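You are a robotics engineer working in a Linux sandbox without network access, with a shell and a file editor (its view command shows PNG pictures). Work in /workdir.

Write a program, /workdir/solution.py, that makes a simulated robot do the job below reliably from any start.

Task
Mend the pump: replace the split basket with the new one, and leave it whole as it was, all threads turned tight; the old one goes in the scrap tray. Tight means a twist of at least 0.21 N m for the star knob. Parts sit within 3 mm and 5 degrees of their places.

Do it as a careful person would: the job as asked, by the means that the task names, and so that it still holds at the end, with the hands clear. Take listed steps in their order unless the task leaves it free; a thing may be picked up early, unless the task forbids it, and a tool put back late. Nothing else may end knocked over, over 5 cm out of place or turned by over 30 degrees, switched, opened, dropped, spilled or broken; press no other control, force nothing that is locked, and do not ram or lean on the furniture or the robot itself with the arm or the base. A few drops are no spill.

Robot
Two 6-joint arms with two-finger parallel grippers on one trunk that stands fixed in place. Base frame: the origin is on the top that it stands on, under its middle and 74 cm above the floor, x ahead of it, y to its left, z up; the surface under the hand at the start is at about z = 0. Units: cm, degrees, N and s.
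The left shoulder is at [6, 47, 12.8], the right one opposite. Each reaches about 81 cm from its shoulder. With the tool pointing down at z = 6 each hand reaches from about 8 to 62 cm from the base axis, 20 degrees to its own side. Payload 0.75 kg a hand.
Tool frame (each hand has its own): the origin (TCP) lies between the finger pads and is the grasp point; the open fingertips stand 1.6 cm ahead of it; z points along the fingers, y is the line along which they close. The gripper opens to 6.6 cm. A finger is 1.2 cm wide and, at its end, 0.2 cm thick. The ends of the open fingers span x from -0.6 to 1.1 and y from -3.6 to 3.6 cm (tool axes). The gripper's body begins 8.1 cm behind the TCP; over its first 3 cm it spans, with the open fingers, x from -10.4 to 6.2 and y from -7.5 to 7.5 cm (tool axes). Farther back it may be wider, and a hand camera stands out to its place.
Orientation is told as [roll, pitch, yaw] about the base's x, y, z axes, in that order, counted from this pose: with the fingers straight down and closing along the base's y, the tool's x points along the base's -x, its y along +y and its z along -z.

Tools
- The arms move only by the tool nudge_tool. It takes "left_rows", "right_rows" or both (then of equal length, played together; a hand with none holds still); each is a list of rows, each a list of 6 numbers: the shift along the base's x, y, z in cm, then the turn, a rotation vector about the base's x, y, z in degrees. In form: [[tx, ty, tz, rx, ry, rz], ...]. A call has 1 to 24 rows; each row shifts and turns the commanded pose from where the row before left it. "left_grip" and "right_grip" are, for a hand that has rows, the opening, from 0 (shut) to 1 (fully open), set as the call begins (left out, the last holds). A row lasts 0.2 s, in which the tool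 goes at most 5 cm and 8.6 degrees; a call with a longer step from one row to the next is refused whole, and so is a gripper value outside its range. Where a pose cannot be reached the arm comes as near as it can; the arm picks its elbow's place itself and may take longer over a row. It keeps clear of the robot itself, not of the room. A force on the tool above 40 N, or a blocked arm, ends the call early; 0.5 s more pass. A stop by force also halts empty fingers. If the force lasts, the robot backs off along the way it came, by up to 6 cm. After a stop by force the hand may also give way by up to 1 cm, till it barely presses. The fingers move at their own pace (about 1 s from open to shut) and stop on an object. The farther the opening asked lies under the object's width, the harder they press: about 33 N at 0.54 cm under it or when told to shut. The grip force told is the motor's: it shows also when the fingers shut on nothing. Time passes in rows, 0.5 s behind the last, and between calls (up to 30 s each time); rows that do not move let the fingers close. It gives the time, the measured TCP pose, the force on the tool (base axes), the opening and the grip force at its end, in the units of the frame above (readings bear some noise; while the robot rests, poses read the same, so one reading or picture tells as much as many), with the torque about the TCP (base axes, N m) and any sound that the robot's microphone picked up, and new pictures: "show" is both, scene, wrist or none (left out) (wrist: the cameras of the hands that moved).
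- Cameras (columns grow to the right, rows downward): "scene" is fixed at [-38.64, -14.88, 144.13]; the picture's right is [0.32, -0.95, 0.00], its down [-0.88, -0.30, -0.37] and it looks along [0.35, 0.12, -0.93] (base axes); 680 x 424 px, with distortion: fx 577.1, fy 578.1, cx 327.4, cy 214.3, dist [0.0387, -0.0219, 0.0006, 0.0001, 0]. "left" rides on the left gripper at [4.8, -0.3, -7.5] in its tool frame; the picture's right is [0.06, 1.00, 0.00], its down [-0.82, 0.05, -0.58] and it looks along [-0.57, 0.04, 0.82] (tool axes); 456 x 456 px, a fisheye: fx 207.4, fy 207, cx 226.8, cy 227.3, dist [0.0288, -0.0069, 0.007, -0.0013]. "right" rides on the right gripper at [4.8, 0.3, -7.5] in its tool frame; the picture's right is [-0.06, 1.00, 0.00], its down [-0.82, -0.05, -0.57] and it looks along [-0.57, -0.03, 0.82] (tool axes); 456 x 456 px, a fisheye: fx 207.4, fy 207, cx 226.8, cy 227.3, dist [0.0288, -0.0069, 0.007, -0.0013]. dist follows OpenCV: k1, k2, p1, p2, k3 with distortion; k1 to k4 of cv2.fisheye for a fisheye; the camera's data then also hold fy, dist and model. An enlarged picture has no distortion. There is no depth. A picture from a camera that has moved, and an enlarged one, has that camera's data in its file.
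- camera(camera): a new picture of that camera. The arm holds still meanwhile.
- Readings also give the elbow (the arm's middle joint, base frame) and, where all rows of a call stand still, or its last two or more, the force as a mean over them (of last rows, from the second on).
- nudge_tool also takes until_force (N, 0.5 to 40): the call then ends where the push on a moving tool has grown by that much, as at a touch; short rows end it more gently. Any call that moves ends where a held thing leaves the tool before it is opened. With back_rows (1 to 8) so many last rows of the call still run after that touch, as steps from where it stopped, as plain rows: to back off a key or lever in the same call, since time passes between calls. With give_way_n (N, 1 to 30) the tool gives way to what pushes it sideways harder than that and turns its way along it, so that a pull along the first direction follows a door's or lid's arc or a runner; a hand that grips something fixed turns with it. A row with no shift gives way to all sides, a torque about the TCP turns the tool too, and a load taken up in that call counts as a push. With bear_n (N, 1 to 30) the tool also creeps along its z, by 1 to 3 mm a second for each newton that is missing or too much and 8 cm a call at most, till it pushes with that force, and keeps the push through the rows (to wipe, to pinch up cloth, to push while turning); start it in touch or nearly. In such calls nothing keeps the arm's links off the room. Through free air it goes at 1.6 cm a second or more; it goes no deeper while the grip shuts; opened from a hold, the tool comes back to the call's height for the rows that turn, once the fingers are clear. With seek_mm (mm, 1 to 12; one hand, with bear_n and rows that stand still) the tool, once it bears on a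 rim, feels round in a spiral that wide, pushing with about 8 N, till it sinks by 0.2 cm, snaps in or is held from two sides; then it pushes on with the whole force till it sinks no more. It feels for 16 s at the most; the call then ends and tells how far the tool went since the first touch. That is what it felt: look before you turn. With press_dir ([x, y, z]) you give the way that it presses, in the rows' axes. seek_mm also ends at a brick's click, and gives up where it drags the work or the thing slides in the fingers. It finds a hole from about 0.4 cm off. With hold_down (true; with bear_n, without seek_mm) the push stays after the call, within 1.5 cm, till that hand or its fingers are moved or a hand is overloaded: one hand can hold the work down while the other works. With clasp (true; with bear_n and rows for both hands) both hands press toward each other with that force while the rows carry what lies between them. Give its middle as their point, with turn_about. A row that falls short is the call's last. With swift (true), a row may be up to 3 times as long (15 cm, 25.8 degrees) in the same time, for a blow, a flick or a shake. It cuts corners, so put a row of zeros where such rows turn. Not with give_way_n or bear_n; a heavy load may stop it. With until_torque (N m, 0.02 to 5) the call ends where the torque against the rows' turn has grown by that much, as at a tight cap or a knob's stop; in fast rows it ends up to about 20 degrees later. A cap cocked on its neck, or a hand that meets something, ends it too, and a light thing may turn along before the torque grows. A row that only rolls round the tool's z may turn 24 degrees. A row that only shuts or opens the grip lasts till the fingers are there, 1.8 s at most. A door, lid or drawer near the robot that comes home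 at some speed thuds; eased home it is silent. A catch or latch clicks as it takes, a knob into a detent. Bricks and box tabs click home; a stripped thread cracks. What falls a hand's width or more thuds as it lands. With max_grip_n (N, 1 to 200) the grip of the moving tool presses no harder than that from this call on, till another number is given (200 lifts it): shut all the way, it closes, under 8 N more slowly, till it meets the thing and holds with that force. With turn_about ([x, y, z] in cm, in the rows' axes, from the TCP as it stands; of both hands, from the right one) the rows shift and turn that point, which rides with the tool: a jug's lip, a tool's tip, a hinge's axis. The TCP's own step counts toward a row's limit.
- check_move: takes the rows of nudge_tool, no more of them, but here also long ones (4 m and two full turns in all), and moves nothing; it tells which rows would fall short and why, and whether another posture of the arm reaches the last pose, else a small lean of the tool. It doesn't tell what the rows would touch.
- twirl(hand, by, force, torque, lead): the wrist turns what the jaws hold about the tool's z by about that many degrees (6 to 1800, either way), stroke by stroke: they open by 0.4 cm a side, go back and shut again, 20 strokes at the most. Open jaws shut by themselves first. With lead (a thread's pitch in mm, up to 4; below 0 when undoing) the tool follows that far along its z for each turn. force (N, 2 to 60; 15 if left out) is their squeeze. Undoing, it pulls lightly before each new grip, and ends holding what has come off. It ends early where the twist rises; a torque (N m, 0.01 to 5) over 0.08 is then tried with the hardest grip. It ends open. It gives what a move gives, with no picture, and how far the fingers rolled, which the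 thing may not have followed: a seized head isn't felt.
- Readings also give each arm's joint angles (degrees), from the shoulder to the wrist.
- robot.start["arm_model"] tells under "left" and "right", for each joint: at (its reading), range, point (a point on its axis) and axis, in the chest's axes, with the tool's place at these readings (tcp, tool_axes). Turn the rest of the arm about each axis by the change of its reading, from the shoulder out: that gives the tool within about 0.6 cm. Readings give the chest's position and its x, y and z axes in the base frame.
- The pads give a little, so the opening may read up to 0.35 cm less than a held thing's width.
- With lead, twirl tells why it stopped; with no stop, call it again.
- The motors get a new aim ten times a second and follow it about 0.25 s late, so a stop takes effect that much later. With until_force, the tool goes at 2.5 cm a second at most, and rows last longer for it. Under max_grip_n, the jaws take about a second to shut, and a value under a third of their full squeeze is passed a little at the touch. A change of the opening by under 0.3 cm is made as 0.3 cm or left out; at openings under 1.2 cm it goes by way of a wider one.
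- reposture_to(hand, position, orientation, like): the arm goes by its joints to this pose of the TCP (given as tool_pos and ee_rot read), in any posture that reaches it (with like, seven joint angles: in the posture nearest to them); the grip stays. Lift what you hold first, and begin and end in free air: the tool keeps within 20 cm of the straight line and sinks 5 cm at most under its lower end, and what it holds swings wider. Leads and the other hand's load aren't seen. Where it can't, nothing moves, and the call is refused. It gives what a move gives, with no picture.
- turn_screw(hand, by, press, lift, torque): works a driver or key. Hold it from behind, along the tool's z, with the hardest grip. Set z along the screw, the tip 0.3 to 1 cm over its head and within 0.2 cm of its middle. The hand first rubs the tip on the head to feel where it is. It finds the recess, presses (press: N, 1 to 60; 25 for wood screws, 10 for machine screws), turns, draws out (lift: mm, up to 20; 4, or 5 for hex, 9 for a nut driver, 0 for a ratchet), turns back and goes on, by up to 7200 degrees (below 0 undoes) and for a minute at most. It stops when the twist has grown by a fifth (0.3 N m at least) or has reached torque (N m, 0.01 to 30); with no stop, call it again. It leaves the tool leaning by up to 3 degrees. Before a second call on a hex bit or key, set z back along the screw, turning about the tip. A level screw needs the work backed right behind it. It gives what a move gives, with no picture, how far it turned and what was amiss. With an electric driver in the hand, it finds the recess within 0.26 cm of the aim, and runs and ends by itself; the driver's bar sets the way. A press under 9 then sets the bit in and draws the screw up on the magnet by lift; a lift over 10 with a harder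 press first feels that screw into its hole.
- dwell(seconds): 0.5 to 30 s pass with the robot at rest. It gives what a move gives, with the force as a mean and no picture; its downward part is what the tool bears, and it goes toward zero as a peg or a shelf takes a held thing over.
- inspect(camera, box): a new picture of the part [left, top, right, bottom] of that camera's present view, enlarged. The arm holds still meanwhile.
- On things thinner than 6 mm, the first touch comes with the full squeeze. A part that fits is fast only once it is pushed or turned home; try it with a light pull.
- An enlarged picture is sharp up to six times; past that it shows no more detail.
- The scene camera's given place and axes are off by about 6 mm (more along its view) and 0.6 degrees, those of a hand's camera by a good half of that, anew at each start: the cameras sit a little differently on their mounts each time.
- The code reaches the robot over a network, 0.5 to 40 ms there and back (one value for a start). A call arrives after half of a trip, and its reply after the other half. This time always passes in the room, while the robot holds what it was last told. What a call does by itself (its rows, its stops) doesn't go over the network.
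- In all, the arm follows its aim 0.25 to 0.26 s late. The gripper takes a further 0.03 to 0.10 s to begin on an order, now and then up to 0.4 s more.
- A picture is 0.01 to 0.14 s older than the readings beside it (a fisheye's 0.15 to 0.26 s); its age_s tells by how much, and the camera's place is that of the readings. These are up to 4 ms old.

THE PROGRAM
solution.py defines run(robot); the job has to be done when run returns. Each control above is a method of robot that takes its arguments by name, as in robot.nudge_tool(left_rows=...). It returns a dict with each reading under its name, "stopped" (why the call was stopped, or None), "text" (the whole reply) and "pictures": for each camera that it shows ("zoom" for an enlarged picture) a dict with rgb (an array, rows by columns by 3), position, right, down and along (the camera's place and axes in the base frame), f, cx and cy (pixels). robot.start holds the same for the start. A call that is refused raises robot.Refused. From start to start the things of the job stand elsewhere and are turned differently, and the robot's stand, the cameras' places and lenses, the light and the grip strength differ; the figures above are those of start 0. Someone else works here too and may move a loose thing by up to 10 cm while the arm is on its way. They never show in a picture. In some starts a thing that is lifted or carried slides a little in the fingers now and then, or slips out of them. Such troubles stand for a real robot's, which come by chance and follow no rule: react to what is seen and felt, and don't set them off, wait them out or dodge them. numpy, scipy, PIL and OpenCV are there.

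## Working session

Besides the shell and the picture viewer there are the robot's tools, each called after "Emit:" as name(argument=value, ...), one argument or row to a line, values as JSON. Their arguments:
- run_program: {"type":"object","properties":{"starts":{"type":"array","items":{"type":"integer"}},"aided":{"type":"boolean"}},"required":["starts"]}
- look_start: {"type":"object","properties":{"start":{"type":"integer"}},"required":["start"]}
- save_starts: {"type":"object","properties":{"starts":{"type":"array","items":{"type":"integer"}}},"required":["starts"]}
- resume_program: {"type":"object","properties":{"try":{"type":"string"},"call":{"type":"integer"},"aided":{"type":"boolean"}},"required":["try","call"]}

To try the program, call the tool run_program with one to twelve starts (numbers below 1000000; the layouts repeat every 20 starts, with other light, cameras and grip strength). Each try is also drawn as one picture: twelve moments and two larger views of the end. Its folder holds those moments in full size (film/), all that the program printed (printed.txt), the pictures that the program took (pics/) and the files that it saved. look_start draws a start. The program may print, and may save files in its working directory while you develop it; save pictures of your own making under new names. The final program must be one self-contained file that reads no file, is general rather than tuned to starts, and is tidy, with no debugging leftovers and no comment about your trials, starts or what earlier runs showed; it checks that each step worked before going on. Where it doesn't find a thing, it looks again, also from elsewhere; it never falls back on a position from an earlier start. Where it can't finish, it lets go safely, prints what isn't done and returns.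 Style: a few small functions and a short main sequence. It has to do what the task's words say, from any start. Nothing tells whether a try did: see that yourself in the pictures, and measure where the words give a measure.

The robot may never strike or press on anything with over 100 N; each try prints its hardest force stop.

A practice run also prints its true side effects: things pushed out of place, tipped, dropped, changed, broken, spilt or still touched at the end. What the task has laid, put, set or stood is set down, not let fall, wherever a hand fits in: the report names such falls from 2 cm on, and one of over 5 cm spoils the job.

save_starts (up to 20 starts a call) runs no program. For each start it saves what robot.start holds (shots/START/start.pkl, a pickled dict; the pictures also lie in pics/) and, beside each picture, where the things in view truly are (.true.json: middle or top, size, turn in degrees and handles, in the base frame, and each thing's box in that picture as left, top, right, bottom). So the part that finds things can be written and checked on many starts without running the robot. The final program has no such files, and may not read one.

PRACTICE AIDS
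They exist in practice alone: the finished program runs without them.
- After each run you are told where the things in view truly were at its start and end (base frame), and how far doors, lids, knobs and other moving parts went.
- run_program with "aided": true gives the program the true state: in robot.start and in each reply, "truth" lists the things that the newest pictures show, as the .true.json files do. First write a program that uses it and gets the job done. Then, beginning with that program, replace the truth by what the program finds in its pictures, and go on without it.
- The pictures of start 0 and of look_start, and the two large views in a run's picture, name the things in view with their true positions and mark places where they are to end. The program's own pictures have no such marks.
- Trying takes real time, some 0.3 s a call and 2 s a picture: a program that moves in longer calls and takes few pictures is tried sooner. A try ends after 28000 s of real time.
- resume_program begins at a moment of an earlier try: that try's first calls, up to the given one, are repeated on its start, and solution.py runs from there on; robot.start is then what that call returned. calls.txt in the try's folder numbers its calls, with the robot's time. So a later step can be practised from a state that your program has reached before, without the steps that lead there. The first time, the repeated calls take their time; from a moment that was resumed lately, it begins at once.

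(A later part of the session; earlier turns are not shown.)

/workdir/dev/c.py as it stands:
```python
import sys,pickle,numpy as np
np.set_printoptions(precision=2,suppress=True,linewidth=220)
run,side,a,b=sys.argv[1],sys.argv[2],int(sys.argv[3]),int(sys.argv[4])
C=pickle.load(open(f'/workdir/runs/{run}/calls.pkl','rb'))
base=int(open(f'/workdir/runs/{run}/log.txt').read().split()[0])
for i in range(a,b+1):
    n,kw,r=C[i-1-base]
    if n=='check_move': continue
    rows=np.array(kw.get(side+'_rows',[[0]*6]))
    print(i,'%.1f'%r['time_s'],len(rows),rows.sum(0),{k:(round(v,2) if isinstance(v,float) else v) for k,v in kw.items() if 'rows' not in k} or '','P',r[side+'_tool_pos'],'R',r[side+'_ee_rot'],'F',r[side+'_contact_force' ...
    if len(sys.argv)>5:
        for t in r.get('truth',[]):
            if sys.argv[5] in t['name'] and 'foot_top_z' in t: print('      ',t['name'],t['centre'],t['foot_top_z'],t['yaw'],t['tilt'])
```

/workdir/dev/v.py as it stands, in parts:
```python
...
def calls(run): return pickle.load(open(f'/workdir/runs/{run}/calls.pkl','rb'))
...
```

View /workdir/pics/m.png

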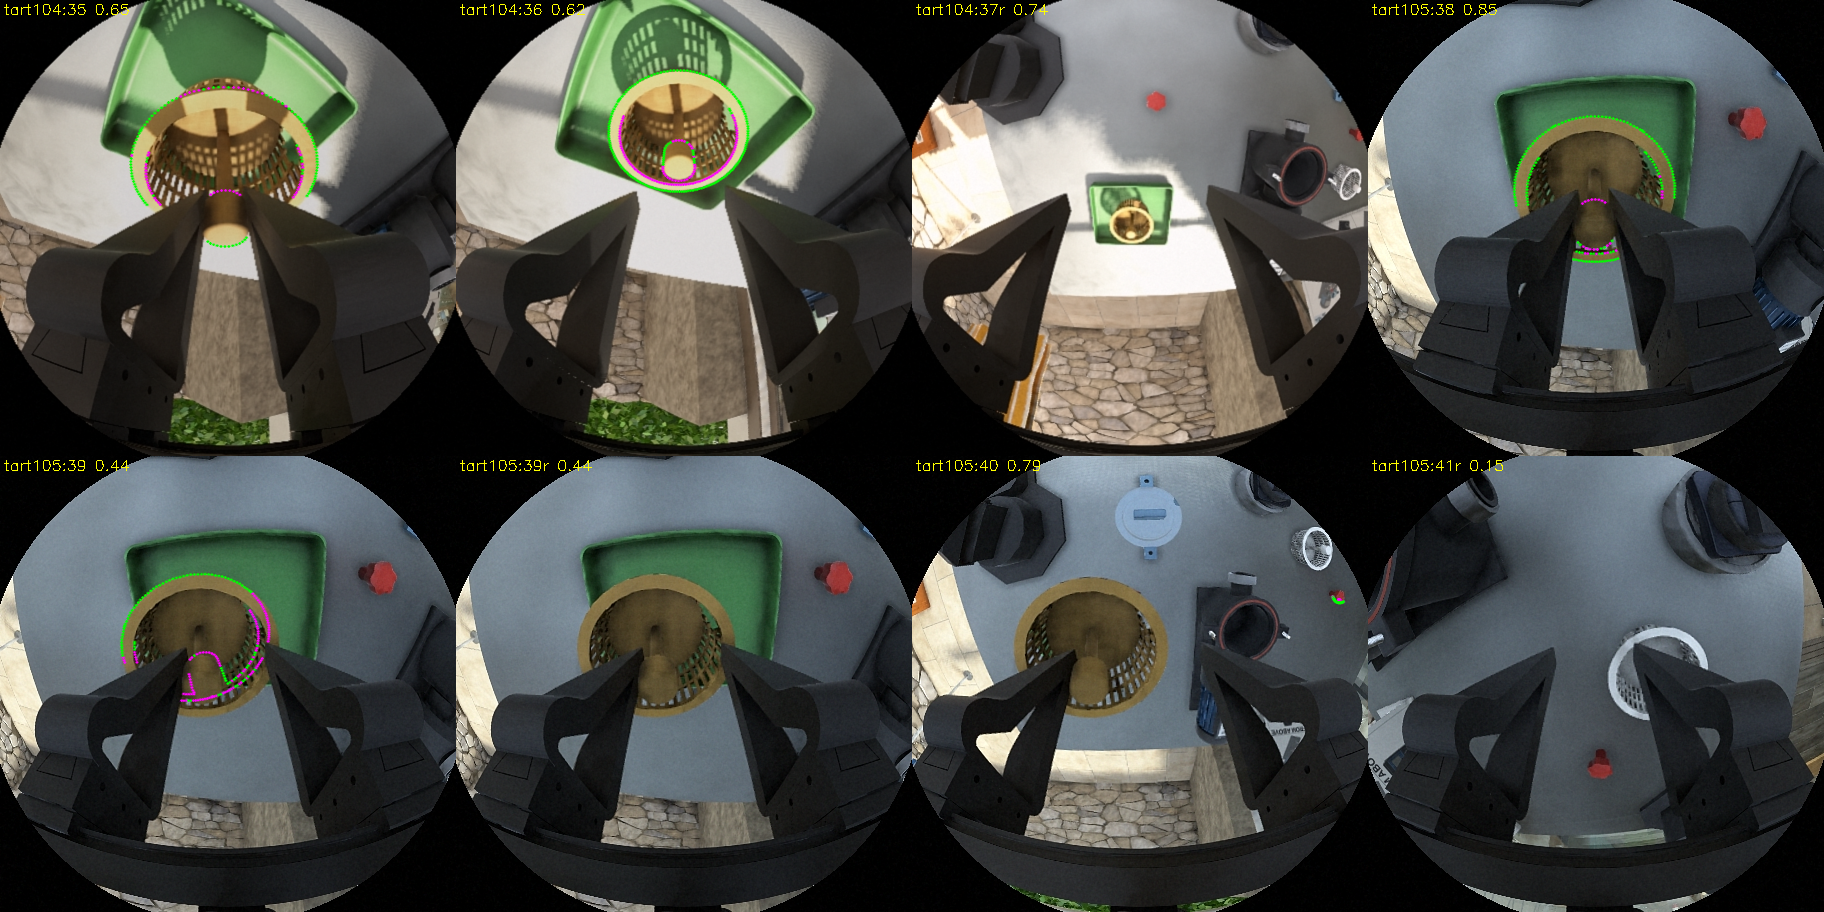

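```bash
cd /workdir; f=runs/034_start103/log.txt; grep -n "STEP\|FAILED\|!!" $f | cut -c1-200 | grep -v "turned\|twist\|torque" | head -40;  n=$(grep -n "blocked" $f | head -1| cut -d: -f1); sed -n "$((n-25)),$((n+75))p" $f | cut -c1-200
```

```text
1:   0   0.0 === STEP 0 find the things
26:  58  81.3 === STEP 1 take off the left star knob
133: 188 247.0 === STEP 2 take off the right star knob
246: 319 408.4 === STEP 3 take off the lid
272: 353 447.3 === STEP 4 scrap the split basket
298: 386 483.0 === STEP 5 fit the new basket
332: 426 521.8 === STEP 6 fit the lid
362: 457 553.5 === STEP 7 fit the left star knob
387: 482 583.7       !! stopped stopped in row 1 (left hand): it sank and bears again, or is held from two sides; the commanded pose is now the measured one
401: 500 607.6       !! stopped stopped in row 2 (left hand): the arm was blocked (hand on something outside); the commanded pose is now the measured one
402: 500 607.6       FAILED settle the left hand was stopped: stopped in row 2 (left hand): the arm was blocked (hand on something outside); the commanded pose is now the measured one
403: 500 607.6       FAILED screw_on the left hand was stopped: stopped in row 2 (left hand): the arm was blocked (hand on something outside); the commanded pose is now the measured one
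404: 500 607.6     FAILED install the left hand was stopped: stopped in row 2 (left hand): the arm was blocked (hand on something outside); the commanded pose is now the measured one
412: 512 627.3       FAILED approach the pump was not where it had been
413: 512 627.3     FAILED take the pump was not where it had been
428: 530 682.3     !! stopped stopped in row 2 (left hand): the held thing left the tool; the commanded pose is now the measured one
429: 530 682.3     FAILED take the left star knob slipped out of the fingers
445: 546 722.9       FAILED easiest the left hand cannot get at the left star knob's place
465: 577 799.3     !! stopped stopped in row 2 (left hand): the force on the tool passed its limit at 40 N (the readings are from after the stop); the commanded pose is now the measured one
466: 577 799.3     FAILED take the left hand was stopped: stopped in row 2 (left hand): the force on the tool passed its limit at 40 N (the readings are from after the stop); the commanded pose is now
467: 578 800.5   !! stopped stopped in row 3 (left hand): the force on the tool passed its limit at 40 N (the readings are from after the stop); the commanded pose is now the measured one
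471: 580 801.8       !! stopped stopped in row 2 (left hand): the force on the tool passed its limit at 40 N (the readings are from after the stop); the commanded pose is now the measured one
472: 580 801.8       FAILED lower_into_seat the left hand was stopped: stopped in row 2 (left hand): the force on the tool passed its limit at 40 N (the readings are from after the stop); the commande
473: 580 801.8     FAILED install the left hand was stopped: stopped in row 2 (left hand): the force on the tool passed its limit at 40 N (the readings are from after the stop); the commanded pose is 
477: 583 803.5       !! stopped stopped in row 2 (left hand): the force on the tool passed its limit at 40 N (the readings are from after the stop); the commanded pose is now the measured one
478: 583 803.5       FAILED lower_into_seat the left hand was stopped: stopped in row 2 (left hand): the force on the tool passed its limit at 40 N (the readings are from after the stop); the commande
479: 583 803.5     FAILED install the left hand was stopped: stopped in row 2 (left hand): the force on the tool passed its limit at 40 N (the readings are from after the stop); the commanded pose is 
483: 586 806.0     !! stopped stopped in row 1 (left hand): the held thing left the tool; the commanded pose is now the measured one
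484: 586 806.0     FAILED stand the left star knob slipped out of the fingers
498: 602 850.3     !! stopped stopped in row 2 (left hand): the force on the tool passed its limit at 40 N (the readings are from after the stop); the commanded pose is now the measured one
499: 602 850.3     FAILED take the left hand was stopped: stopped in row 2 (left hand): the force on the tool passed its limit at 40 N (the readings are from after the stop); the commanded pose is now
500: 603 851.4   !! stopped stopped in row 3 (left hand): the force on the tool passed its limit at 45 N (the readings are from after the stop); the commanded pose is now the measured one
504: 605 853.0       !! stopped stopped in row 2 (left hand): the held thing left the tool; the commanded pose is now the measured one
505: 605 853.0       FAILED lower_into_seat the left star knob slipped out of the fingers
506: 605 853.0     FAILED install the left star knob slipped out of the fingers
510: 608 855.8   FAILED transfer the left star knob could not be moved
 470 567.2       easiest -> (26.13 10.28 13.30 y59 t0.0) (0.00 0.02 3.99 y0 t2.3) tool (26.06 10.14 17.29 y59 t2.3) q [ 62.  13.  84.  -4.  86. 122.]
 473 573.6       see_pump -> True q0.88 pic51 tool (-0.03 6.74 21.85 y60 t2.4)
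 473 573.6       measure left left star knob -> (26.16 10.38 17.88 y59 t1.0) 0.97 pic51 d [-0.02  0.    0.02  0.05  1.05 -0.01]
 473 573.6       see_load -> True off [-0.2   0.01  0.18 -0.07  3.37  0.17]
 475 575.5       settle ->  e [ 0.03 -0.02 -0.06  0.17 -0.02  0.07]
 476 576.2       see_pump -> True q0.88 pic52 tool (-0.03 6.54 18.81 y60 t3.5)
 476 576.2       measure left left star knob -> (26.19 10.22 14.86 y59 t0.1) 0.92 pic52 d [-0.02 -0.    0.02  0.05  0.13 -0.02]
 476 576.2       see_load -> True off [-0.19  0.01  0.16 -0.13  3.5   0.19]
 477 577.3       settle ->  e [-0.04  0.09 -0.03  0.53  0.23  0.08]
 481 580.4       shift -> -0.02 
 481 580.4       sink -> 0.50 e [-0.05 -0.04  0.48 -0.44 -0.22  0.36] F [-2.7, 4.2, 2.6]
 482 583.7       !! stopped stopped in row 1 (left hand): it sank and bears again, or is held from two sides; the commanded pose is now the measured one
 483 584.8     let_go ->  
 483 584.8     screw_on left left star knob
 485 586.5       roll ->  by 0 q6 123 M -0.07
 486 587.2       settle ->  e [-0.06 -0.08 -0.16  0.45  0.12  0.04]
 487 588.3       close_on ->  w 2.82 (-0.12 6.73 17.57 y62 t0.4)
 488 589.1       shift -> 0.01 
 489 592.8       roll ->  by -180 q6 -57 M 0.11
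 491 595.9       roll ->  by 180 q6 122 M -0.08
 494 598.1       settle ->  e [ 0.03  0.06 -0.19  0.28  0.22 -0.15]
 495 599.0       close_on ->  w 2.82 (-0.03 6.81 17.44 y63 t0.3)
 496 599.7       shift -> -0.00 
 497 603.5       roll ->  by -180 q6 -56 M 0.07
 499 606.5       roll ->  by 180 q6 115 M -3.57
 500 607.6       !! stopped stopped in row 2 (left hand): the arm was blocked (hand on something outside); the commanded pose is now the measured one
 500 607.6       FAILED settle the left hand was stopped: stopped in row 2 (left hand): the arm was blocked (hand on something outside); the commanded pose is now the measured one
 500 607.6       FAILED screw_on the left hand was stopped: stopped in row 2 (left hand): the arm was blocked (hand on something outside); the commanded pose is now the measured one
 500 607.6     FAILED install the left hand was stopped: stopped in row 2 (left hand): the arm was blocked (hand on something outside); the commanded pose is now the measured one
 502 610.0   take left left star knob
 502 610.0     approach left left star knob
 503 610.0       easiest -> (26.14 10.30 13.30 y-121 t0.0) (0.00 0.00 3.80 y-0 t0.0) tool (26.14 10.30 17.10 y-121 t0.0) q [ 61.  12.  86.  -2.  84. -60.]
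 508 619.3       see_pump -> False q0.38 pic53 tool (-0.09 6.86 21.05 y-120 t0.3)
 508 619.3       see_pump -> False q0.41 pic53 tool (-0.09 6.86 21.05 y-120 t0.3)
 508 619.3       find_pump left
 512 627.3         see_pump -> True q0.78 pic54 tool (-5.93 21.57 33.10 y0 t0.2)
 512 627.3       FAILED approach the pump was not where it had been
 512 627.3     FAILED take the pump was not where it had been
 514 642.2   take left left star knob
 514 642.2     approach left left star knob
 515 642.2       easiest -> (26.00 9.35 13.30 y-180 t0.0) (0.00 0.00 3.80 y-0 t0.0) tool (26.00 9.35 17.10 y-180 t0.0) q [  62.   14.   84.   -2.   85. -117.]
 519 650.2       see_pump -> True q0.73 pic55 tool (-0.13 6.84 21.09 y180 t0.1)
 519 650.2       measure left left star knob -> (26.05 9.44 13.40 y-179 t0.0) 0.33 pic55 d [-0.02  0.03  0.1   0.02 -0.02  0.65]
 519 650.2       find left star knob
 519 650.2         locate left star knob pic55 50 [0.41 0.37 0.37 0.35] False
 519 650.2         locate left star knob pic55 104 [0.8  0.77 0.74 0.72] (26.42 9.66 13.81 y-29 t10.4) tilt 10
 520 650.2       easiest -> (26.42 9.66 13.81 y-89 t10.4) (0.00 0.00 3.80 y-0 t0.0) tool (25.76 9.48 17.55 y-89 t10.4) q [ 67.  12.  86. -12.  83. -20.]
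 524 676.5       locate left star knob pic56 1 [0.74] (26.56 9.55 13.67 y-90 t10.4) tilt 10
 525 677.6     settle ->  e [-0.1   0.16 -0.03 -0.26 -0.02 -0.02]
 527 679.1     settle ->  e [ 0.08  0.05 -0.16  0.15 -0.1   0.4 ]
 528 680.2     close_on ->  w 2.90 (-0.20 6.64 17.28 y-90 t10.2)
 529 680.9     shift -> 0.83 
 530 682.3     !! stopped stopped in row 2 (left hand): the held thing left the tool; the commanded pose is now the measured one
 530 682.3     FAILED take the left star knob slipped out of the fingers
 533 685.7   find left star knob
 533 685.7     locate left star knob pic57 0 [] False
 533 685.7     locate left star knob pic57 56 [0.98 0.94 0.91 0.9 ] (16.79 -9.59 14.30 y94 t87.7) tilt 88
 533 685.7   take left left star knob
 533 685.7     approach left left star knob
 534 685.7       easiest -> (16.79 -9.59 14.30 y94 t87.7) (-1.82 0.00 3.03 y95 t38.0) tool (18.41 -6.50 14.87 y-118 t49.7) q [ 64.  21.  90.  52.  51. -83.]
 537 696.9       find left star knob
 537 696.9         locate left star knob pic58 0 [] False
 537 696.9         locate left star knob pic58 52 [0.65 0.64 0.64 0.59] (26.55 -8.58 14.55 y-111 t72.0) tilt 72
 538 696.9       easiest -> (26.55 -8.58 14.55 y-111 t72.0) (-1.06 0.00 3.46 y53 t21.0) tool (26.40 -5.22 15.90 y-87 t51.0) q [ 62.  16.  97.  45.  29. -60.]
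 542 707.0       find left star knob
 542 707.0         locate left star knob pic59 0 [] False
 542 707.0         locate left star knob pic59 52 [0.6  0.59 0.58 0.56] False
 546 722.9         locate left star knob pic60 0 [] False
 546 722.9         locate left star knob pic60 154 [1. 1. 1. 1.] (46.25 44.86 14.00 y69 t71.9) tilt 72
 546 722.9       FAILED easiest the left hand cannot get at the left star knob's place
 547 722.9       easiest -> (46.25 44.86 14.00 y69 t71.9) (2.20 -0.00 2.68 y-89 t48.0) tool (49.20 43.91 15.56 y-18 t23.9) q [  6.  33.  60.  -7. 113. -12.]
 551 746.4       find left star knob
 551 746.4         locate left star knob pic61 0 [] False
 551 746.4         locate left star knob pic61 0 [] False
 555 753.0         locate left star knob pic62 0 [] False
 555 753.0         locate left star knob pic62 106 [1.   1.   1.   0.99] (14.48 -20.51 1.35 y39 t2.1) tilt 2
 556 753.0       easiest -> (14.48 -20.51 1.35 y-81 t2.1) (0.00 0.00 3.80 y-0 t0.0) tool (14.56 -20.62 5.15 y-81 t2.1) q [ 82.  64.  20.  -1. 100.   4.]
 559 771.4       locate left star knob pic63 1 [0.46] False
 559 771.4       find left star knob
 559 771.4         locate left star knob pic63 0 [] False
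 559 771.4         locate left star knob pic63 0 [] False
 563 778.3         locate left star knob pic64 0 [] False
 563 778.3         locate left star knob pic64 50 [0.95 0.82 0.75 0.75] (26.87 9.91 12.96 y34 t1.6) tilt 2
 564 778.3       easiest -> (26.87 9.91 12.96 y-86 t1.6) (0.00 0.00 3.80 y-0 t0.0) tool (26.78 9.86 16.75 y-86 t1.6) q [ 61.  14.  84.  -3.  84. -24.]
 568 791.9       locate left star knob pic65 1 [0.67] (26.48 10.21 13.28 y-90 t1.6) tilt 2
 569 792.9     settle ->  e [0.03 0.04 0.09 0.06 0.06 0.49]
 574 796.6     settle ->  e [0.03 0.06 0.12 0.06 0.03 0.13]
 575 797.7     close_on ->  w 2.82 (0.38 7.55 17.21 y-90 t1.7)
 576 798.4     shift -> 0.59 
 577 799.3     !! stopped stopped in row 2 (left hand): the force on the tool passed its limit at 40 N (the readings are from after the stop); the commanded pose is now the measured one
 577 799.3     FAILED take the left hand was stopped: stopped in row 2 (left hand): the force on the tool passed its limit at 40 N (the readings are from after the stop); the commanded pose is now the
 578 800.5   !! stopped stopped in row 3 (left hand): the force on the tool passed its limit at 40 N (the readings are from after the stop); the commanded pose is now the measured one
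 578 800.5   install left
 578 800.5     lower_into_seat left
 579 800.5       easiest -> (26.03 9.47 13.30 y61 t0.0) (0.00 0.00 3.80 y-0 t0.0) tool (26.03 9.47 17.10 y61 t0.0) q [ 62.  13.  84.  -2.  85. 123.]
 580 801.8       !! stopped stopped in row 2 (left hand): the force on the tool passed its limit at 40 N (the readings are from after the stop); the commanded pose is now the measured one
 580 801.8       FAILED lower_into_seat the left hand was stopped: stopped in row 2 (left hand): the force on the tool passed its limit at 40 N (the readings are from after the stop); the commanded po
 580 801.8     FAILED install the left hand was stopped: stopped in row 2 (left hand): the force on the tool passed its limit at 40 N (the readings are from after the stop); the commanded pose is now 
 581 802.7   install left
 581 802.7     lower_into_seat left
 582 802.7       easiest -> (26.03 9.47 13.30 y61 t0.0) (0.00 0.00 3.80 y-0 t0.0) tool (26.03 9.47 17.10 y61 t0.0) q [ 62.  13.  84.  -2.  85. 123.]
```

```bash
cd /workdir; python3 dev/c.py 034_start103 left 478 503 2>&1 | cut -c1-220; python3 - <<'E'
import pickle
C=pickle.load(open('/workdir/runs/034_start103/calls.pkl','rb'))
for k in (497,498,499): print(k+1, C[k][1], '\n', C[k][2]['text'][:900],'\n')
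E
ls runs/034_start103 runs/034_start103/film; sed -n 495,503p runs/034_start103/calls.txt | cut -c1-200
```

```text
478 578.1 1 [ 0.04 -0.08 -0.41 -0.53 -0.22 -0.13]  P [26.48, 10.95, 18.48] R [0.3, -6.0, 59.4] F [3.8, -7.6, 2.6] M [0.11, 0.02, 0.04] w 2.82 
479 578.8 1 [-0.09  0.14 -0.4   0.12  0.09  0.02]  P [26.39, 11.02, 18.2] R [0.3, -6.0, 59.4] F [4.6, -7.8, 4.1] M [0.16, 0.02, -0.01] w 2.82 
480 579.6 1 [ 0.28  0.14 -1.11  1.    0.54  0.4 ]  P [26.36, 11.05, 18.18] R [-0.1, -5.8, 59.8] F [1.0, -2.3, 12.3] M [0.22, 0.16, -0.03] w 2.82 
481 580.4 1 [ 0.1  -0.19  0.52 -0.48 -0.25  0.02]  P [26.34, 11.05, 18.16] R [0.0, -5.8, 59.8] F [-2.7, 4.2, 2.6] M [0.01, -0.1, 0.01] w 2.82 
482 583.7 1 [0. 0. 0. 0. 0. 0.] {'bear_n': 8, 'seek_mm': 4} P [26.31, 11.11, 17.6] R [0.1, -5.5, 59.8] F [0.4, 0.5, -0.7] M [0.11, 0.05, -0.03] w 2.82 STOP
483 584.8 1 [0. 0. 0. 0. 0. 0.] {'left_grip': 0.79} P [26.28, 11.15, 17.61] R [0.2, -5.6, 59.8] F [-1.8, 2.8, -1.2] M [-0.05, -0.06, 0.0] w 5.21 
484 585.7 1 [0. 0. 0. 0. 0. 0.] {'left_grip': 0.7} P [26.34, 11.08, 17.61] R [-0.1, -5.5, 59.8] F [1.0, -1.9, 1.6] M [0.06, 0.11, -0.07] w 4.62 
485 586.5 1 [0. 0. 0. 0. 0. 0.]  P [26.34, 11.09, 17.6] R [-0.1, -5.5, 59.8] F [0.6, -2.0, 1.4] M [0.06, 0.1, -0.07] w 4.62 
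486 587.2 1 [ 0.16  0.39  0.08 -2.45  2.01  1.6 ]  P [26.4, 11.2, 17.33] R [0.9, -2.9, 61.4] F [5.2, -8.6, 1.7] M [0.09, 0.01, 0.11] w 4.62 
487 588.3 1 [0. 0. 0. 0. 0. 0.] {'left_grip': 0.0} P [26.33, 11.21, 17.36] R [1.0, -2.7, 61.5] F [1.4, -5.0, 0.8] M [-0.05, -0.03, 0.1] w 2.82 
488 589.1 1 [ 0.03 -0.06 -1.01  0.87  0.48 -0.02]  P [26.32, 11.24, 17.36] R [0.4, -2.3, 61.5] F [1.7, -6.1, 10.0] M [0.04, 0.14, 0.01] w 2.82 
489 592.8 8 [   0.      0.      0.      0.3    10.25 -179.71] {'until_torque': 0.15} P [26.42, 11.25, 17.27] R [-2.4, 3.2, -117.9] F [-3.4, 3.2, 0.4] M [-0.29, -0.6, 0.11] w 2.82 
490 593.7 1 [0. 0. 0. 0. 0. 0.] {'left_grip': 0.7} P [26.5, 11.44, 17.06] R [-2.8, 4.0, -118.3] F [-0.7, 1.4, 1.4] M [-0.09, -0.03, 0.12] w 4.62 
491 595.9 8 [  0.     0.     0.    -0.3  -10.25 179.71]  P [26.76, 11.35, 16.29] R [1.8, -3.2, 60.9] F [4.8, -7.1, 1.7] M [0.04, 0.09, -0.08] w 4.62 
492 596.6 1 [-0.52 -0.34  2.18 -2.51 -1.51  1.04]  P [26.17, 11.16, 17.96] R [0.0, -2.3, 62.2] F [1.2, -0.6, -3.7] M [-0.03, 0.01, -0.15] w 4.62 
493 597.3 1 [ 0.53  0.33 -1.44  1.63  1.04 -0.25]  P [26.48, 11.31, 17.91] R [-0.1, -2.1, 62.4] F [0.5, -1.3, 3.0] M [0.1, -0.04, 0.11] w 4.62 
494 598.1 1 [-0.32 -0.16 -0.47  0.8   0.41 -0.86]  P [26.48, 11.34, 17.25] R [0.9, -2.7, 61.8] F [-1.9, 3.5, 0.4] M [-0.05, -0.09, 0.1] w 4.62 
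495 599.0 1 [0. 0. 0. 0. 0. 0.] {'left_grip': 0.0} P [26.42, 11.29, 17.23] R [0.9, -2.6, 61.7] F [0.6, -1.7, 5.4] M [0.02, 0.14, 0.09] w 2.82 
496 599.7 1 [-0.01  0.02 -0.37  0.03  0.02 -0.02]  P [26.42, 11.31, 17.22] R [0.5, -2.3, 61.7] F [2.4, -3.1, 9.0] M [0.18, 0.38, 0.08] w 2.82 
497 603.5 8 [   0.      0.      0.      0.47   10.11 -179.72] {'until_torque': 0.15} P [26.34, 11.13, 17.14] R [-2.3, 3.6, -117.9] F [-3.6, 4.2, -0.1] M [-0.48, -0.72, 0.07] w 2.82 
498 604.4 1 [0. 0. 0. 0. 0. 0.] {'left_grip': 0.7} P [26.31, 11.24, 17.09] R [-2.7, 3.8, -118.3] F [-0.1, -0.1, 1.9] M [-0.14, 0.0, 0.1] w 4.62 
499 606.5 8 [  0.     0.     0.    -0.47 -10.11 179.72]  P [23.95, 11.01, 16.57] R [3.6, -4.0, 50.5] F [-2.5, -2.8, 13.6] M [3.54, 0.21, -3.57] w 4.49 
500 607.6 2 [ 2.83  0.26  1.85 -4.48 -2.19 12.58]  P [23.58, 10.32, 16.59] R [2.7, -3.3, 51.7] F [1.8, -8.3, -5.3] M [0.46, 0.38, -0.4] w 4.84 STOP
501 608.9 1 [0. 0. 0. 0. 0. 0.] {'left_grip': 0.76} P [23.01, 10.19, 16.67] R [3.2, -3.2, 51.1] F [-1.8, -7.5, 1.2] M [-0.12, -0.14, -0.12] w 4.99 
502 610.0 3 [-0.11 -0.09  8.13 -2.72 -1.79  0.41]  P [23.72, 10.47, 23.87] R [1.7, -3.6, 52.8] F [0.5, -0.4, -4.6] M [-0.08, 0.02, -0.12] w 4.97 
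498 {'left_rows': [[0.0, 0.0, 0.0, 0.0, 0.0, 0.0]], 'left_grip': 0.6969696969696969} 
 time_s: 604.4
left_tool_pos: [26.31, 11.24, 17.09]
left_ee_rot: [-2.7, 3.8, -118.3]
left_contact_force: [-0.1, -0.1, 1.9]
left_mean force: [-1.22, 1.13, 1.49]
left_moment: [-0.14, 0.0, 0.1]
left_width: 4.62
left_grasp_force: 0.1
left_joint angles: [61.3, 13.6, 0.0, 83.2, -1.8, 87.6, -56.9]
left_elbow: [12.22, 35.69, 40.6]
right_tool_pos: [23.47, -37.15, 32.06]
right_ee_rot: [2.9, 0.4, -1.2]
right_contact_force: [0.1, -0.5, 0.2]
right_mean force: [0.09, -0.02, -0.23]
right_moment: [0.0, 0.03, -0.02]
right_width: 3.96
right_grasp_force: 0.1
right_joint angles: [26.7, -27.6, 0.0, 98.4, 2.9, 108.2, 28.8]
right_elbow: [-1.71, -50.91, 42.1]
left joints allow a turn about the tool's z of: [110.0, -230.0]
chest position: [-0.01, 0.0, 12.8]
chest axes: [[1.0, 0.0, 0.0], [0.0, 1.0, 0.0], [0.0, 0.0, 1.0]] 

499 {'left_rows': [[0.0, 0.0, 0.0, -0.058161182630537815, -1.263566489104787, 22.464416685158895], [0.0, 0.0, 0.0, -0.058161182630537815, -1.263566489104787, 22.464416685158895], [0.0, 0.0, 0.0, -0.058161182630537815, -1.263566489104787, 22.464416685158895], [0.0, 0.0, 0.0, -0.058161182630537815, -1.263566489104787, 22.464416685158895], [0.0, 0.0, 0.0, -0.058161182630537815, -1.263566489104787, 22.464416685158895], [0.0, 0.0, 0.0, -0.058161182630537815, -1.263566489104787, 22.464416685158895], [0.0, 0.0, 0.0, -0.058161182630537815, -1.263566489104787, 22.464416685158895], [0.0, 0.0, 0.0, -0.058161182630537815, -1.263566489104787, 22.464416685158895]]} 
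 time_s: 606.5
left_tool_pos: [23.95, 11.01, 16.57]
left_ee_rot: [3.6, -4.0, 50.5]
left_contact_force: [-2.5, -2.8, 13.6]
left_moment: [3.54, 0.21, -3.57]
left_width: 4.49
left_grasp_force: 0.0
left_joint angles: [64.5, 12.4, 0.0, 85.9, -2.1, 86.6, 115.4]
left_elbow: [11.3, 35.91, 40.79]
right_tool_pos: [23.47, -37.15, 32.06]
right_ee_rot: [2.9, 0.4, -1.2]
right_contact_force: [0.5, 0.1, -0.1]
right_moment: [0.0, 0.01, 0.02]
right_width: 3.96
right_grasp_force: 0.0
right_joint angles: [26.7, -27.6, 0.0, 98.4, 2.9, 108.2, 28.8]
right_elbow: [-1.71, -50.91, 42.1]
left joints allow a turn about the tool's z of: [290.0, -50.0]
chest position: [-0.01, 0.0, 12.8]
chest axes: [[1.0, 0.0, 0.0001], [0.0, 1.0, 0.0002], [-0.0001, -0.0002, 1.0]] 

500 {'left_rows': [[1.5777859176835207, 0.10980567280640585, 1.42891170866773, -2.9841040509546857, -1.441451738356533, 6.747203945573954], [1.250622643057035, 0.15505209569413125, 0.42267806678998454, -1.4935143194892946, -0.7502086469066442, 5.828885601160046]]} 
 time_s: 607.6
left_tool_pos: [23.58, 10.32, 16.59]
left_ee_rot: [2.7, -3.3, 51.7]
left_contact_force: [1.8, -8.3, -5.3]
left_moment: [0.46, 0.38, -0.4]
left_width: 4.84
left_grasp_force: 7.2
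left_joint angles: [65.3, 12.5, 0.0, 85.6, -1.7, 85.7, 117.2]
left_elbow: [11.2, 35.79, 40.8]
right_tool_pos: [23.48, -37.15, 32.06]
right_ee_rot: [2.9, 0.4, -1.2]
right_contact_force: [0.7, -0.1, 0.5]
right_moment: [0.02, 0.01, -0.01]
right_width: 3.96
right_grasp_force: 0.0
right_joint angles: [26.7, -27.6, 0.0, 98.4, 2.9, 108.2, 28.8]
right_elbow: [-1.71, -50.91, 42.1]
left joints allow a turn about the tool's z of: [290.0, -50.0]
chest position: [0.0, 0.0, 12.8]
chest axes: [[1.0, -0.0001, -0.0001], [0.0001, 1.0, 0.0001], [0.0001, -0.0001, 1.0]]
stops so far: 1
stopped in row 2 (left hand): the arm was blocked (hand on something outside); the commanded pose is now the measured one 

runs/034_start103:
calls.pkl
calls.txt
ck0.pkl
ck1.pkl
ck2.pkl
ck3.pkl
ck4.pkl
ck5.pkl
ck6.pkl
ck7.pkl
film
film.png
log.txt
pics
pics.pkl
printed.txt
solution.py

runs/034_start103/film:
00_0s.png
01_36s.png
02_74s.png
03_108s.png
04_153s.png
05_213s.png
06_295s.png
07_405s.png
08_554s.png
09_649s.png
10_766s.png
11_889s.png
495 599.0 s nudge_tool
496 599.7 s nudge_tool
497 603.5 s nudge_tool
498 604.4 s nudge_tool
499 606.5 s nudge_tool
500 607.6 s nudge_tool
501 608.9 s nudge_tool
502 610.0 s nudge_tool
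503 610.0 s check_move
```

```bash
cd /workdir; f=runs/034_start102/log.txt; n=$(grep -n "68 N" $f | head -1| cut -d: -f1); sed -n "$((n-14)),$((n+25))p" $f | cut -c1-180; echo ......;  n=$(grep -n "did not close" $f | head -1| cut -d: -f1); sed -n "$((n-14)),$((n+60))p" $f | cut -c1-180
```

```text
 416 512.2     shift -> 3.05 
 418 514.9     measure left lid -> (-3.11 21.45 19.13 y-120 t0.5) 0.90 pic45 d [-0.03  0.02  0.01  0.16  0.51  0.37]
 418 514.9     see_load -> True off [-0.02  0.   -0.01 -0.16  0.51 -0.37]
 418 514.9   install left
 418 514.9     lower_into_seat left
 419 514.9       easiest -> (16.80 3.88 11.80 y-0 t0.0) (0.03 0.02 5.34 y-0 t0.5) tool (16.78 3.87 17.14 y-1 t0.5) q [76. 17. 78.  1. 87. 77.]
 422 520.7       see_pump -> True q0.91 pic46 tool (0.01 -0.07 21.72 y-0 t0.4)
 422 520.7       measure left lid -> (16.81 3.83 16.38 y-0 t0.4) 0.95 pic46 d [-0.01 -0.    0.   -0.03  0.04 -0.18]
 422 520.7       see_load -> True off [-0.01  0.   -0.01 -0.13  0.55 -0.19]
 423 521.7       settle ->  e [ 0.04  0.02 -0.16 -0.13  0.08  0.11]
 424 522.4       see_pump -> True q0.86 pic47 tool (0.01 0.00 19.32 y-0 t0.6)
 424 522.4       measure left lid -> (16.83 3.86 13.98 y-0 t0.3) 0.99 pic47 d [ 0.    0.    0.   -0.04 -0.1   0.02]
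 424 522.4       see_load -> True off [-0.    0.01 -0.01 -0.08  0.45 -0.21]
 424 522.4       settle ->  e [ 0.01  0.01 -0.17 -0.3  -0.04  0.1 ]
 432 528.9       !! stopped stopped in row 1 (left hand): the force on the tool passed its limit at 68 N (the readings are from after the stop); the commanded pose is now the measu
 432 528.9       FAILED sink the left hand was stopped: stopped in row 1 (left hand): the force on the tool passed its limit at 68 N (the readings are from after the stop); the com
 432 528.9       FAILED lower_into_seat the left hand was stopped: stopped in row 1 (left hand): the force on the tool passed its limit at 68 N (the readings are from after the sto
 432 528.9     FAILED install the left hand was stopped: stopped in row 1 (left hand): the force on the tool passed its limit at 68 N (the readings are from after the stop); the co
 433 530.1   install left
 433 530.1     lower_into_seat left
 434 530.1       easiest -> (16.81 3.87 11.80 y-0 t0.0) (0.04 0.02 5.34 y-0 t0.5) tool (16.80 3.86 17.14 y-0 t0.5) q [76. 17. 78.  1. 87. 77.]
 436 531.6       see_pump -> True q0.80 pic48 tool (0.10 -0.01 21.78 y-0 t0.4)
 436 531.6       measure left lid -> (16.46 3.97 16.58 y0 t2.1) 0.97 pic48 d [-0.41  0.04  0.14  0.33  1.59  0.21]
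 436 531.6       see_load -> True off [ 0.26  0.01 -0.15 -0.42  2.04 -0.42]
 438 533.3       settle ->  e [-0.02  0.1   0.04 -0.13 -0.35  0.21]
 439 534.0       see_pump -> True q0.76 pic49 tool (0.28 0.09 19.39 y-0 t2.5)
 439 534.0       measure left lid -> (16.84 3.98 14.19 y0 t0.8) 0.95 pic49 d [ 0.   -0.    0.01  0.02 -0.45 -0.07]
 439 534.0       see_load -> True off [ 0.3   0.01 -0.16 -0.43  1.6  -0.35]
 441 535.9       settle ->  e [-0.07  0.01 -0.07  0.1   0.07  0.03]
 451 543.4       shift -> -0.00 
 451 543.4       sink -> 0.03 e [-0.   -0.05  0.02 -0.39 -0.03 -0.17] F [-4.0, 2.7, 4.6]
 452 544.6     let_go ->  
 453 545.5     shift -> 4.49 
 453 545.5     check_seat left lid
 454 546.3       see_pump -> True q0.92 pic50 tool (0.75 0.44 21.37 y-0 t1.8)
 454 546.3       measure left lid -> (16.78 3.85 11.81 y-0 t0.2) 1.00 pic50 d [-0.   -0.    0.01 -0.05 -0.2  -0.31]
 454 546.3 === STEP 7 fit the left star knob
 454 546.3 transfer left left star knob
 454 546.3   take left left star knob
 454 546.3     approach left left star knob
......
 558 700.3       roll ->  by -180 q6 60 M -0.47
 559 701.0       roll ->  by -4 q6 58 M 0.50
 561 703.2     shift -> 4.74 
 561 703.2     check_seat left left star knob
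 562 704.0       see_pump -> True q0.94 pic55 tool (0.10 6.64 21.87 y-17 t1.2)
 562 704.0       measure left left star knob -> (16.74 10.60 13.20 y-15 t0.2) 0.88 pic55 d [ 0.08 -0.02 -0.1   0.06 -0.15  0.44]
 562 704.0 === STEP 8 fit the right star knob
 562 704.0 transfer right right star knob
 565 708.9   take right right star knob
 565 708.9     approach right right star knob
 566 708.9       easiest -> (3.22 -23.94 -0.07 y88 t0.0) (0.00 0.00 3.80 y-0 t0.0) tool (3.22 -23.94 3.73 y88 t0.0) q [ 97. -10. 142.  -4.  53.   7.]
 569 714.8       locate right star knob pic56 1 [0.81] (3.25 -23.95 -0.07 y88 t0.0) tilt 0
 570 715.9     settle ->  e [ 0.09 -0.02  0.1   0.17  0.04 -0.56]
 572 717.6     settle ->  e [-0.02 -0.02  0.06  0.23  0.09  0.25]
 573 718.9     FAILED close_on the fingers did not close on the right star knob
 573 718.9     FAILED take the fingers did not close on the right star knob
 575 722.4   take right right star knob
 575 722.4     approach right right star knob
 576 722.4       easiest -> (3.25 -23.95 -0.07 y88 t0.0) (0.00 0.00 3.80 y-0 t0.0) tool (3.25 -23.95 3.73 y88 t0.0) q [ 97. -10. 142.  -4.  53.   7.]
 578 725.0       locate right star knob pic57 1 [0.] False
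 578 725.0       find right star knob
 578 725.0         locate right star knob pic57 52 [0.85 0.81 0.76 0.65] (9.99 -12.79 0.52 y-12 t73.0) tilt 73
 578 725.0       FAILED easiest the right hand cannot get at the right star knob's place
 579 725.0       easiest -> (9.99 -12.79 0.52 y-12 t73.0) (0.00 1.72 1.23 y-0 t73.0) tool (9.63 -14.48 1.75 y-12 t0.0) q [ 84.   8. 124.  -4.  52.  94.]
 583 743.4       find right star knob
 583 743.4         locate right star knob pic58 52 [0.87 0.87 0.82 0.67] (9.99 -13.05 0.17 y-11 t73.0) tilt 73
 584 753.5     settle ->  e [ 0.07  0.09  0.18 -0.15 -0.29 -0.38]
 590 758.7     !! stopped stopped in row 1 (right hand): the force on the tool passed its limit at 42 N (the readings are from after the stop); the commanded pose is now the measur
 590 758.7     FAILED settle the right hand was stopped: stopped in row 1 (right hand): the force on the tool passed its limit at 42 N (the readings are from after the stop); the c
 590 758.7     FAILED take the right hand was stopped: stopped in row 1 (right hand): the force on the tool passed its limit at 42 N (the readings are from after the stop); the com
 592 761.8   take right right star knob
 592 761.8     approach right right star knob
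 592 761.8       FAILED easiest the right hand cannot get at the right star knob's place
 593 761.8       easiest -> (9.99 -13.05 0.17 y-11 t73.0) (0.00 1.72 1.23 y-0 t73.0) tool (9.66 -14.73 1.39 y-11 t0.0) q [ 83.   8. 125.  -4.  51.  93.]
 595 764.6       find right star knob
 595 764.6         locate right star knob pic59 52 [0.75 0.74 0.69 0.68] (9.95 -13.05 0.36 y-12 t73.0) tilt 73
 596 774.3     settle ->  e [ 0.1   0.05 -0.02 -0.09  0.1  -0.07]
 605 781.7     settle ->  e [-0.09 -0.02  0.06 -0.03 -0.17  0.32]
 606 783.6     close_on ->  w 3.84 (-7.19 -19.07 1.66 y-12 t0.1)
 607 784.3     shift -> 2.05 
 609 787.2     measure right right star knob -> (10.82 -11.64 23.82 y-13 t73.4) 0.72 pic60 d [ 0.15  0.21 -0.15  0.27 -0.   -0.47]
 609 787.2     see_load -> True off [ -0.15  -1.71  -0.02 -73.27   0.3    0.41]
 609 787.2   free_place right right star knob
 610 787.2     easiest -> (2.00 -20.83 0.78 y-120 t73.0) (-0.15 1.93 1.07 y2 t73.3) tool (0.41 -19.73 1.86 y-120 t0.5) q [ 101.    1.  134.   -3.   50. -141.]
 610 787.2   stand right (2.00 -20.83 0.78 y-120 t73.0)
 614 798.9     measure right right star knob -> (2.02 -21.02 5.84 y-113 t73.4) 0.80 pic61 d [-0.08  0.21  0.07 -0.11 -1.88  1.92]
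 614 798.9     see_load -> True off [  0.05  -1.71  -0.24 -73.14  -2.54  -0.04]
 615 799.9     settle ->  e [ 0.02  0.02  0.19  0.01  0.43 -0.42]
 620 803.6     shift -> 0.01 
 620 803.6     sink -> 0.70 e [-0.11 -0.13  0.71 -0.    0.    0.33] F [0.1, -2.9, 2.1]
 621 804.6     let_go ->  
 622 805.5     shift -> 4.61 
 623 806.3     locate right star knob pic62 1 [0.73] (1.86 -21.02 0.56 y-121 t73.0) tilt 73
 623 806.3   take right right star knob
 623 806.3     approach right right star knob
 624 806.3       easiest -> (1.86 -21.02 0.56 y-121 t73.0) (1.74 0.00 3.09 y-90 t36.0) tool (-0.93 -19.35 1.98 y149 t37.0) q [117.  21. 114. -23.  83. -24.]
 628 814.6       find right star knob
 628 814.6         locate right star knob pic63 52 [0.76 0.75 0.74 0.65] (1.91 -21.04 0.45 y-119 t73.0) tilt 73
 629 823.7     settle ->  e [-0.06 -0.11  0.15  0.18  0.22  0.09]
 630 824.4     settle ->  e [ 0.07  0.03 -0.03  0.03 -0.1   0.21]
 631 825.6     close_on ->  w 3.22 (-17.63 -23.64 1.68 y150 t37.3)
 632 826.5     shift -> 2.98 
 634 829.5     measure right right star knob -> (0.82 -19.73 21.75 y-120 t35.2) 0.94 pic64 d [ 0.02  0.25  0.21 -0.8  -0.21 -0.01]
 634 829.5     see_load -> True off [ -0.37   0.    -0.33 -27.72  27.41 -86.82]
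 634 829.5   free_place right right star knob
 635 829.5     easiest -> (3.60 -24.40 0.00 y-90 t0.0) (1.82 0.02 2.78 y-90 t35.2) tool (3.72 -24.40 3.32 y-180 t35.2) q [  68.   -1.  143.   34.   64. -139.]
 635 829.5   stand right (3.60 -24.40 0.00 y-90 t0.0)
 638 834.4     measure right right star knob -> (3.64 -24.63 4.95 y-90 t0.7) 0.79 pic65 d [ 0.01  0.01  0.01 -0.41 -0.1  -0.08]
 638 834.4     see_load -> True off [ -0.35   0.    -0.36 -27.45  27.02 -86.79]
 639 835.5     settle ->  e [-0.05  0.06  0.09 -0.26  0.4  -0.06]
 644 839.3     shift -> 0.01 
 644 839.3     sink -> 0.70 e [-0.08 -0.06  0.71 -0.    0.17 -0.13] F [0.7, -0.3, -4.9]
 645 840.2     let_go ->  
 646 841.2     shift -> 4.86 
 647 841.9     locate right star knob pic66 1 [0.89] (3.55 -24.46 0.01 y-90 t0.0) tilt 0
```

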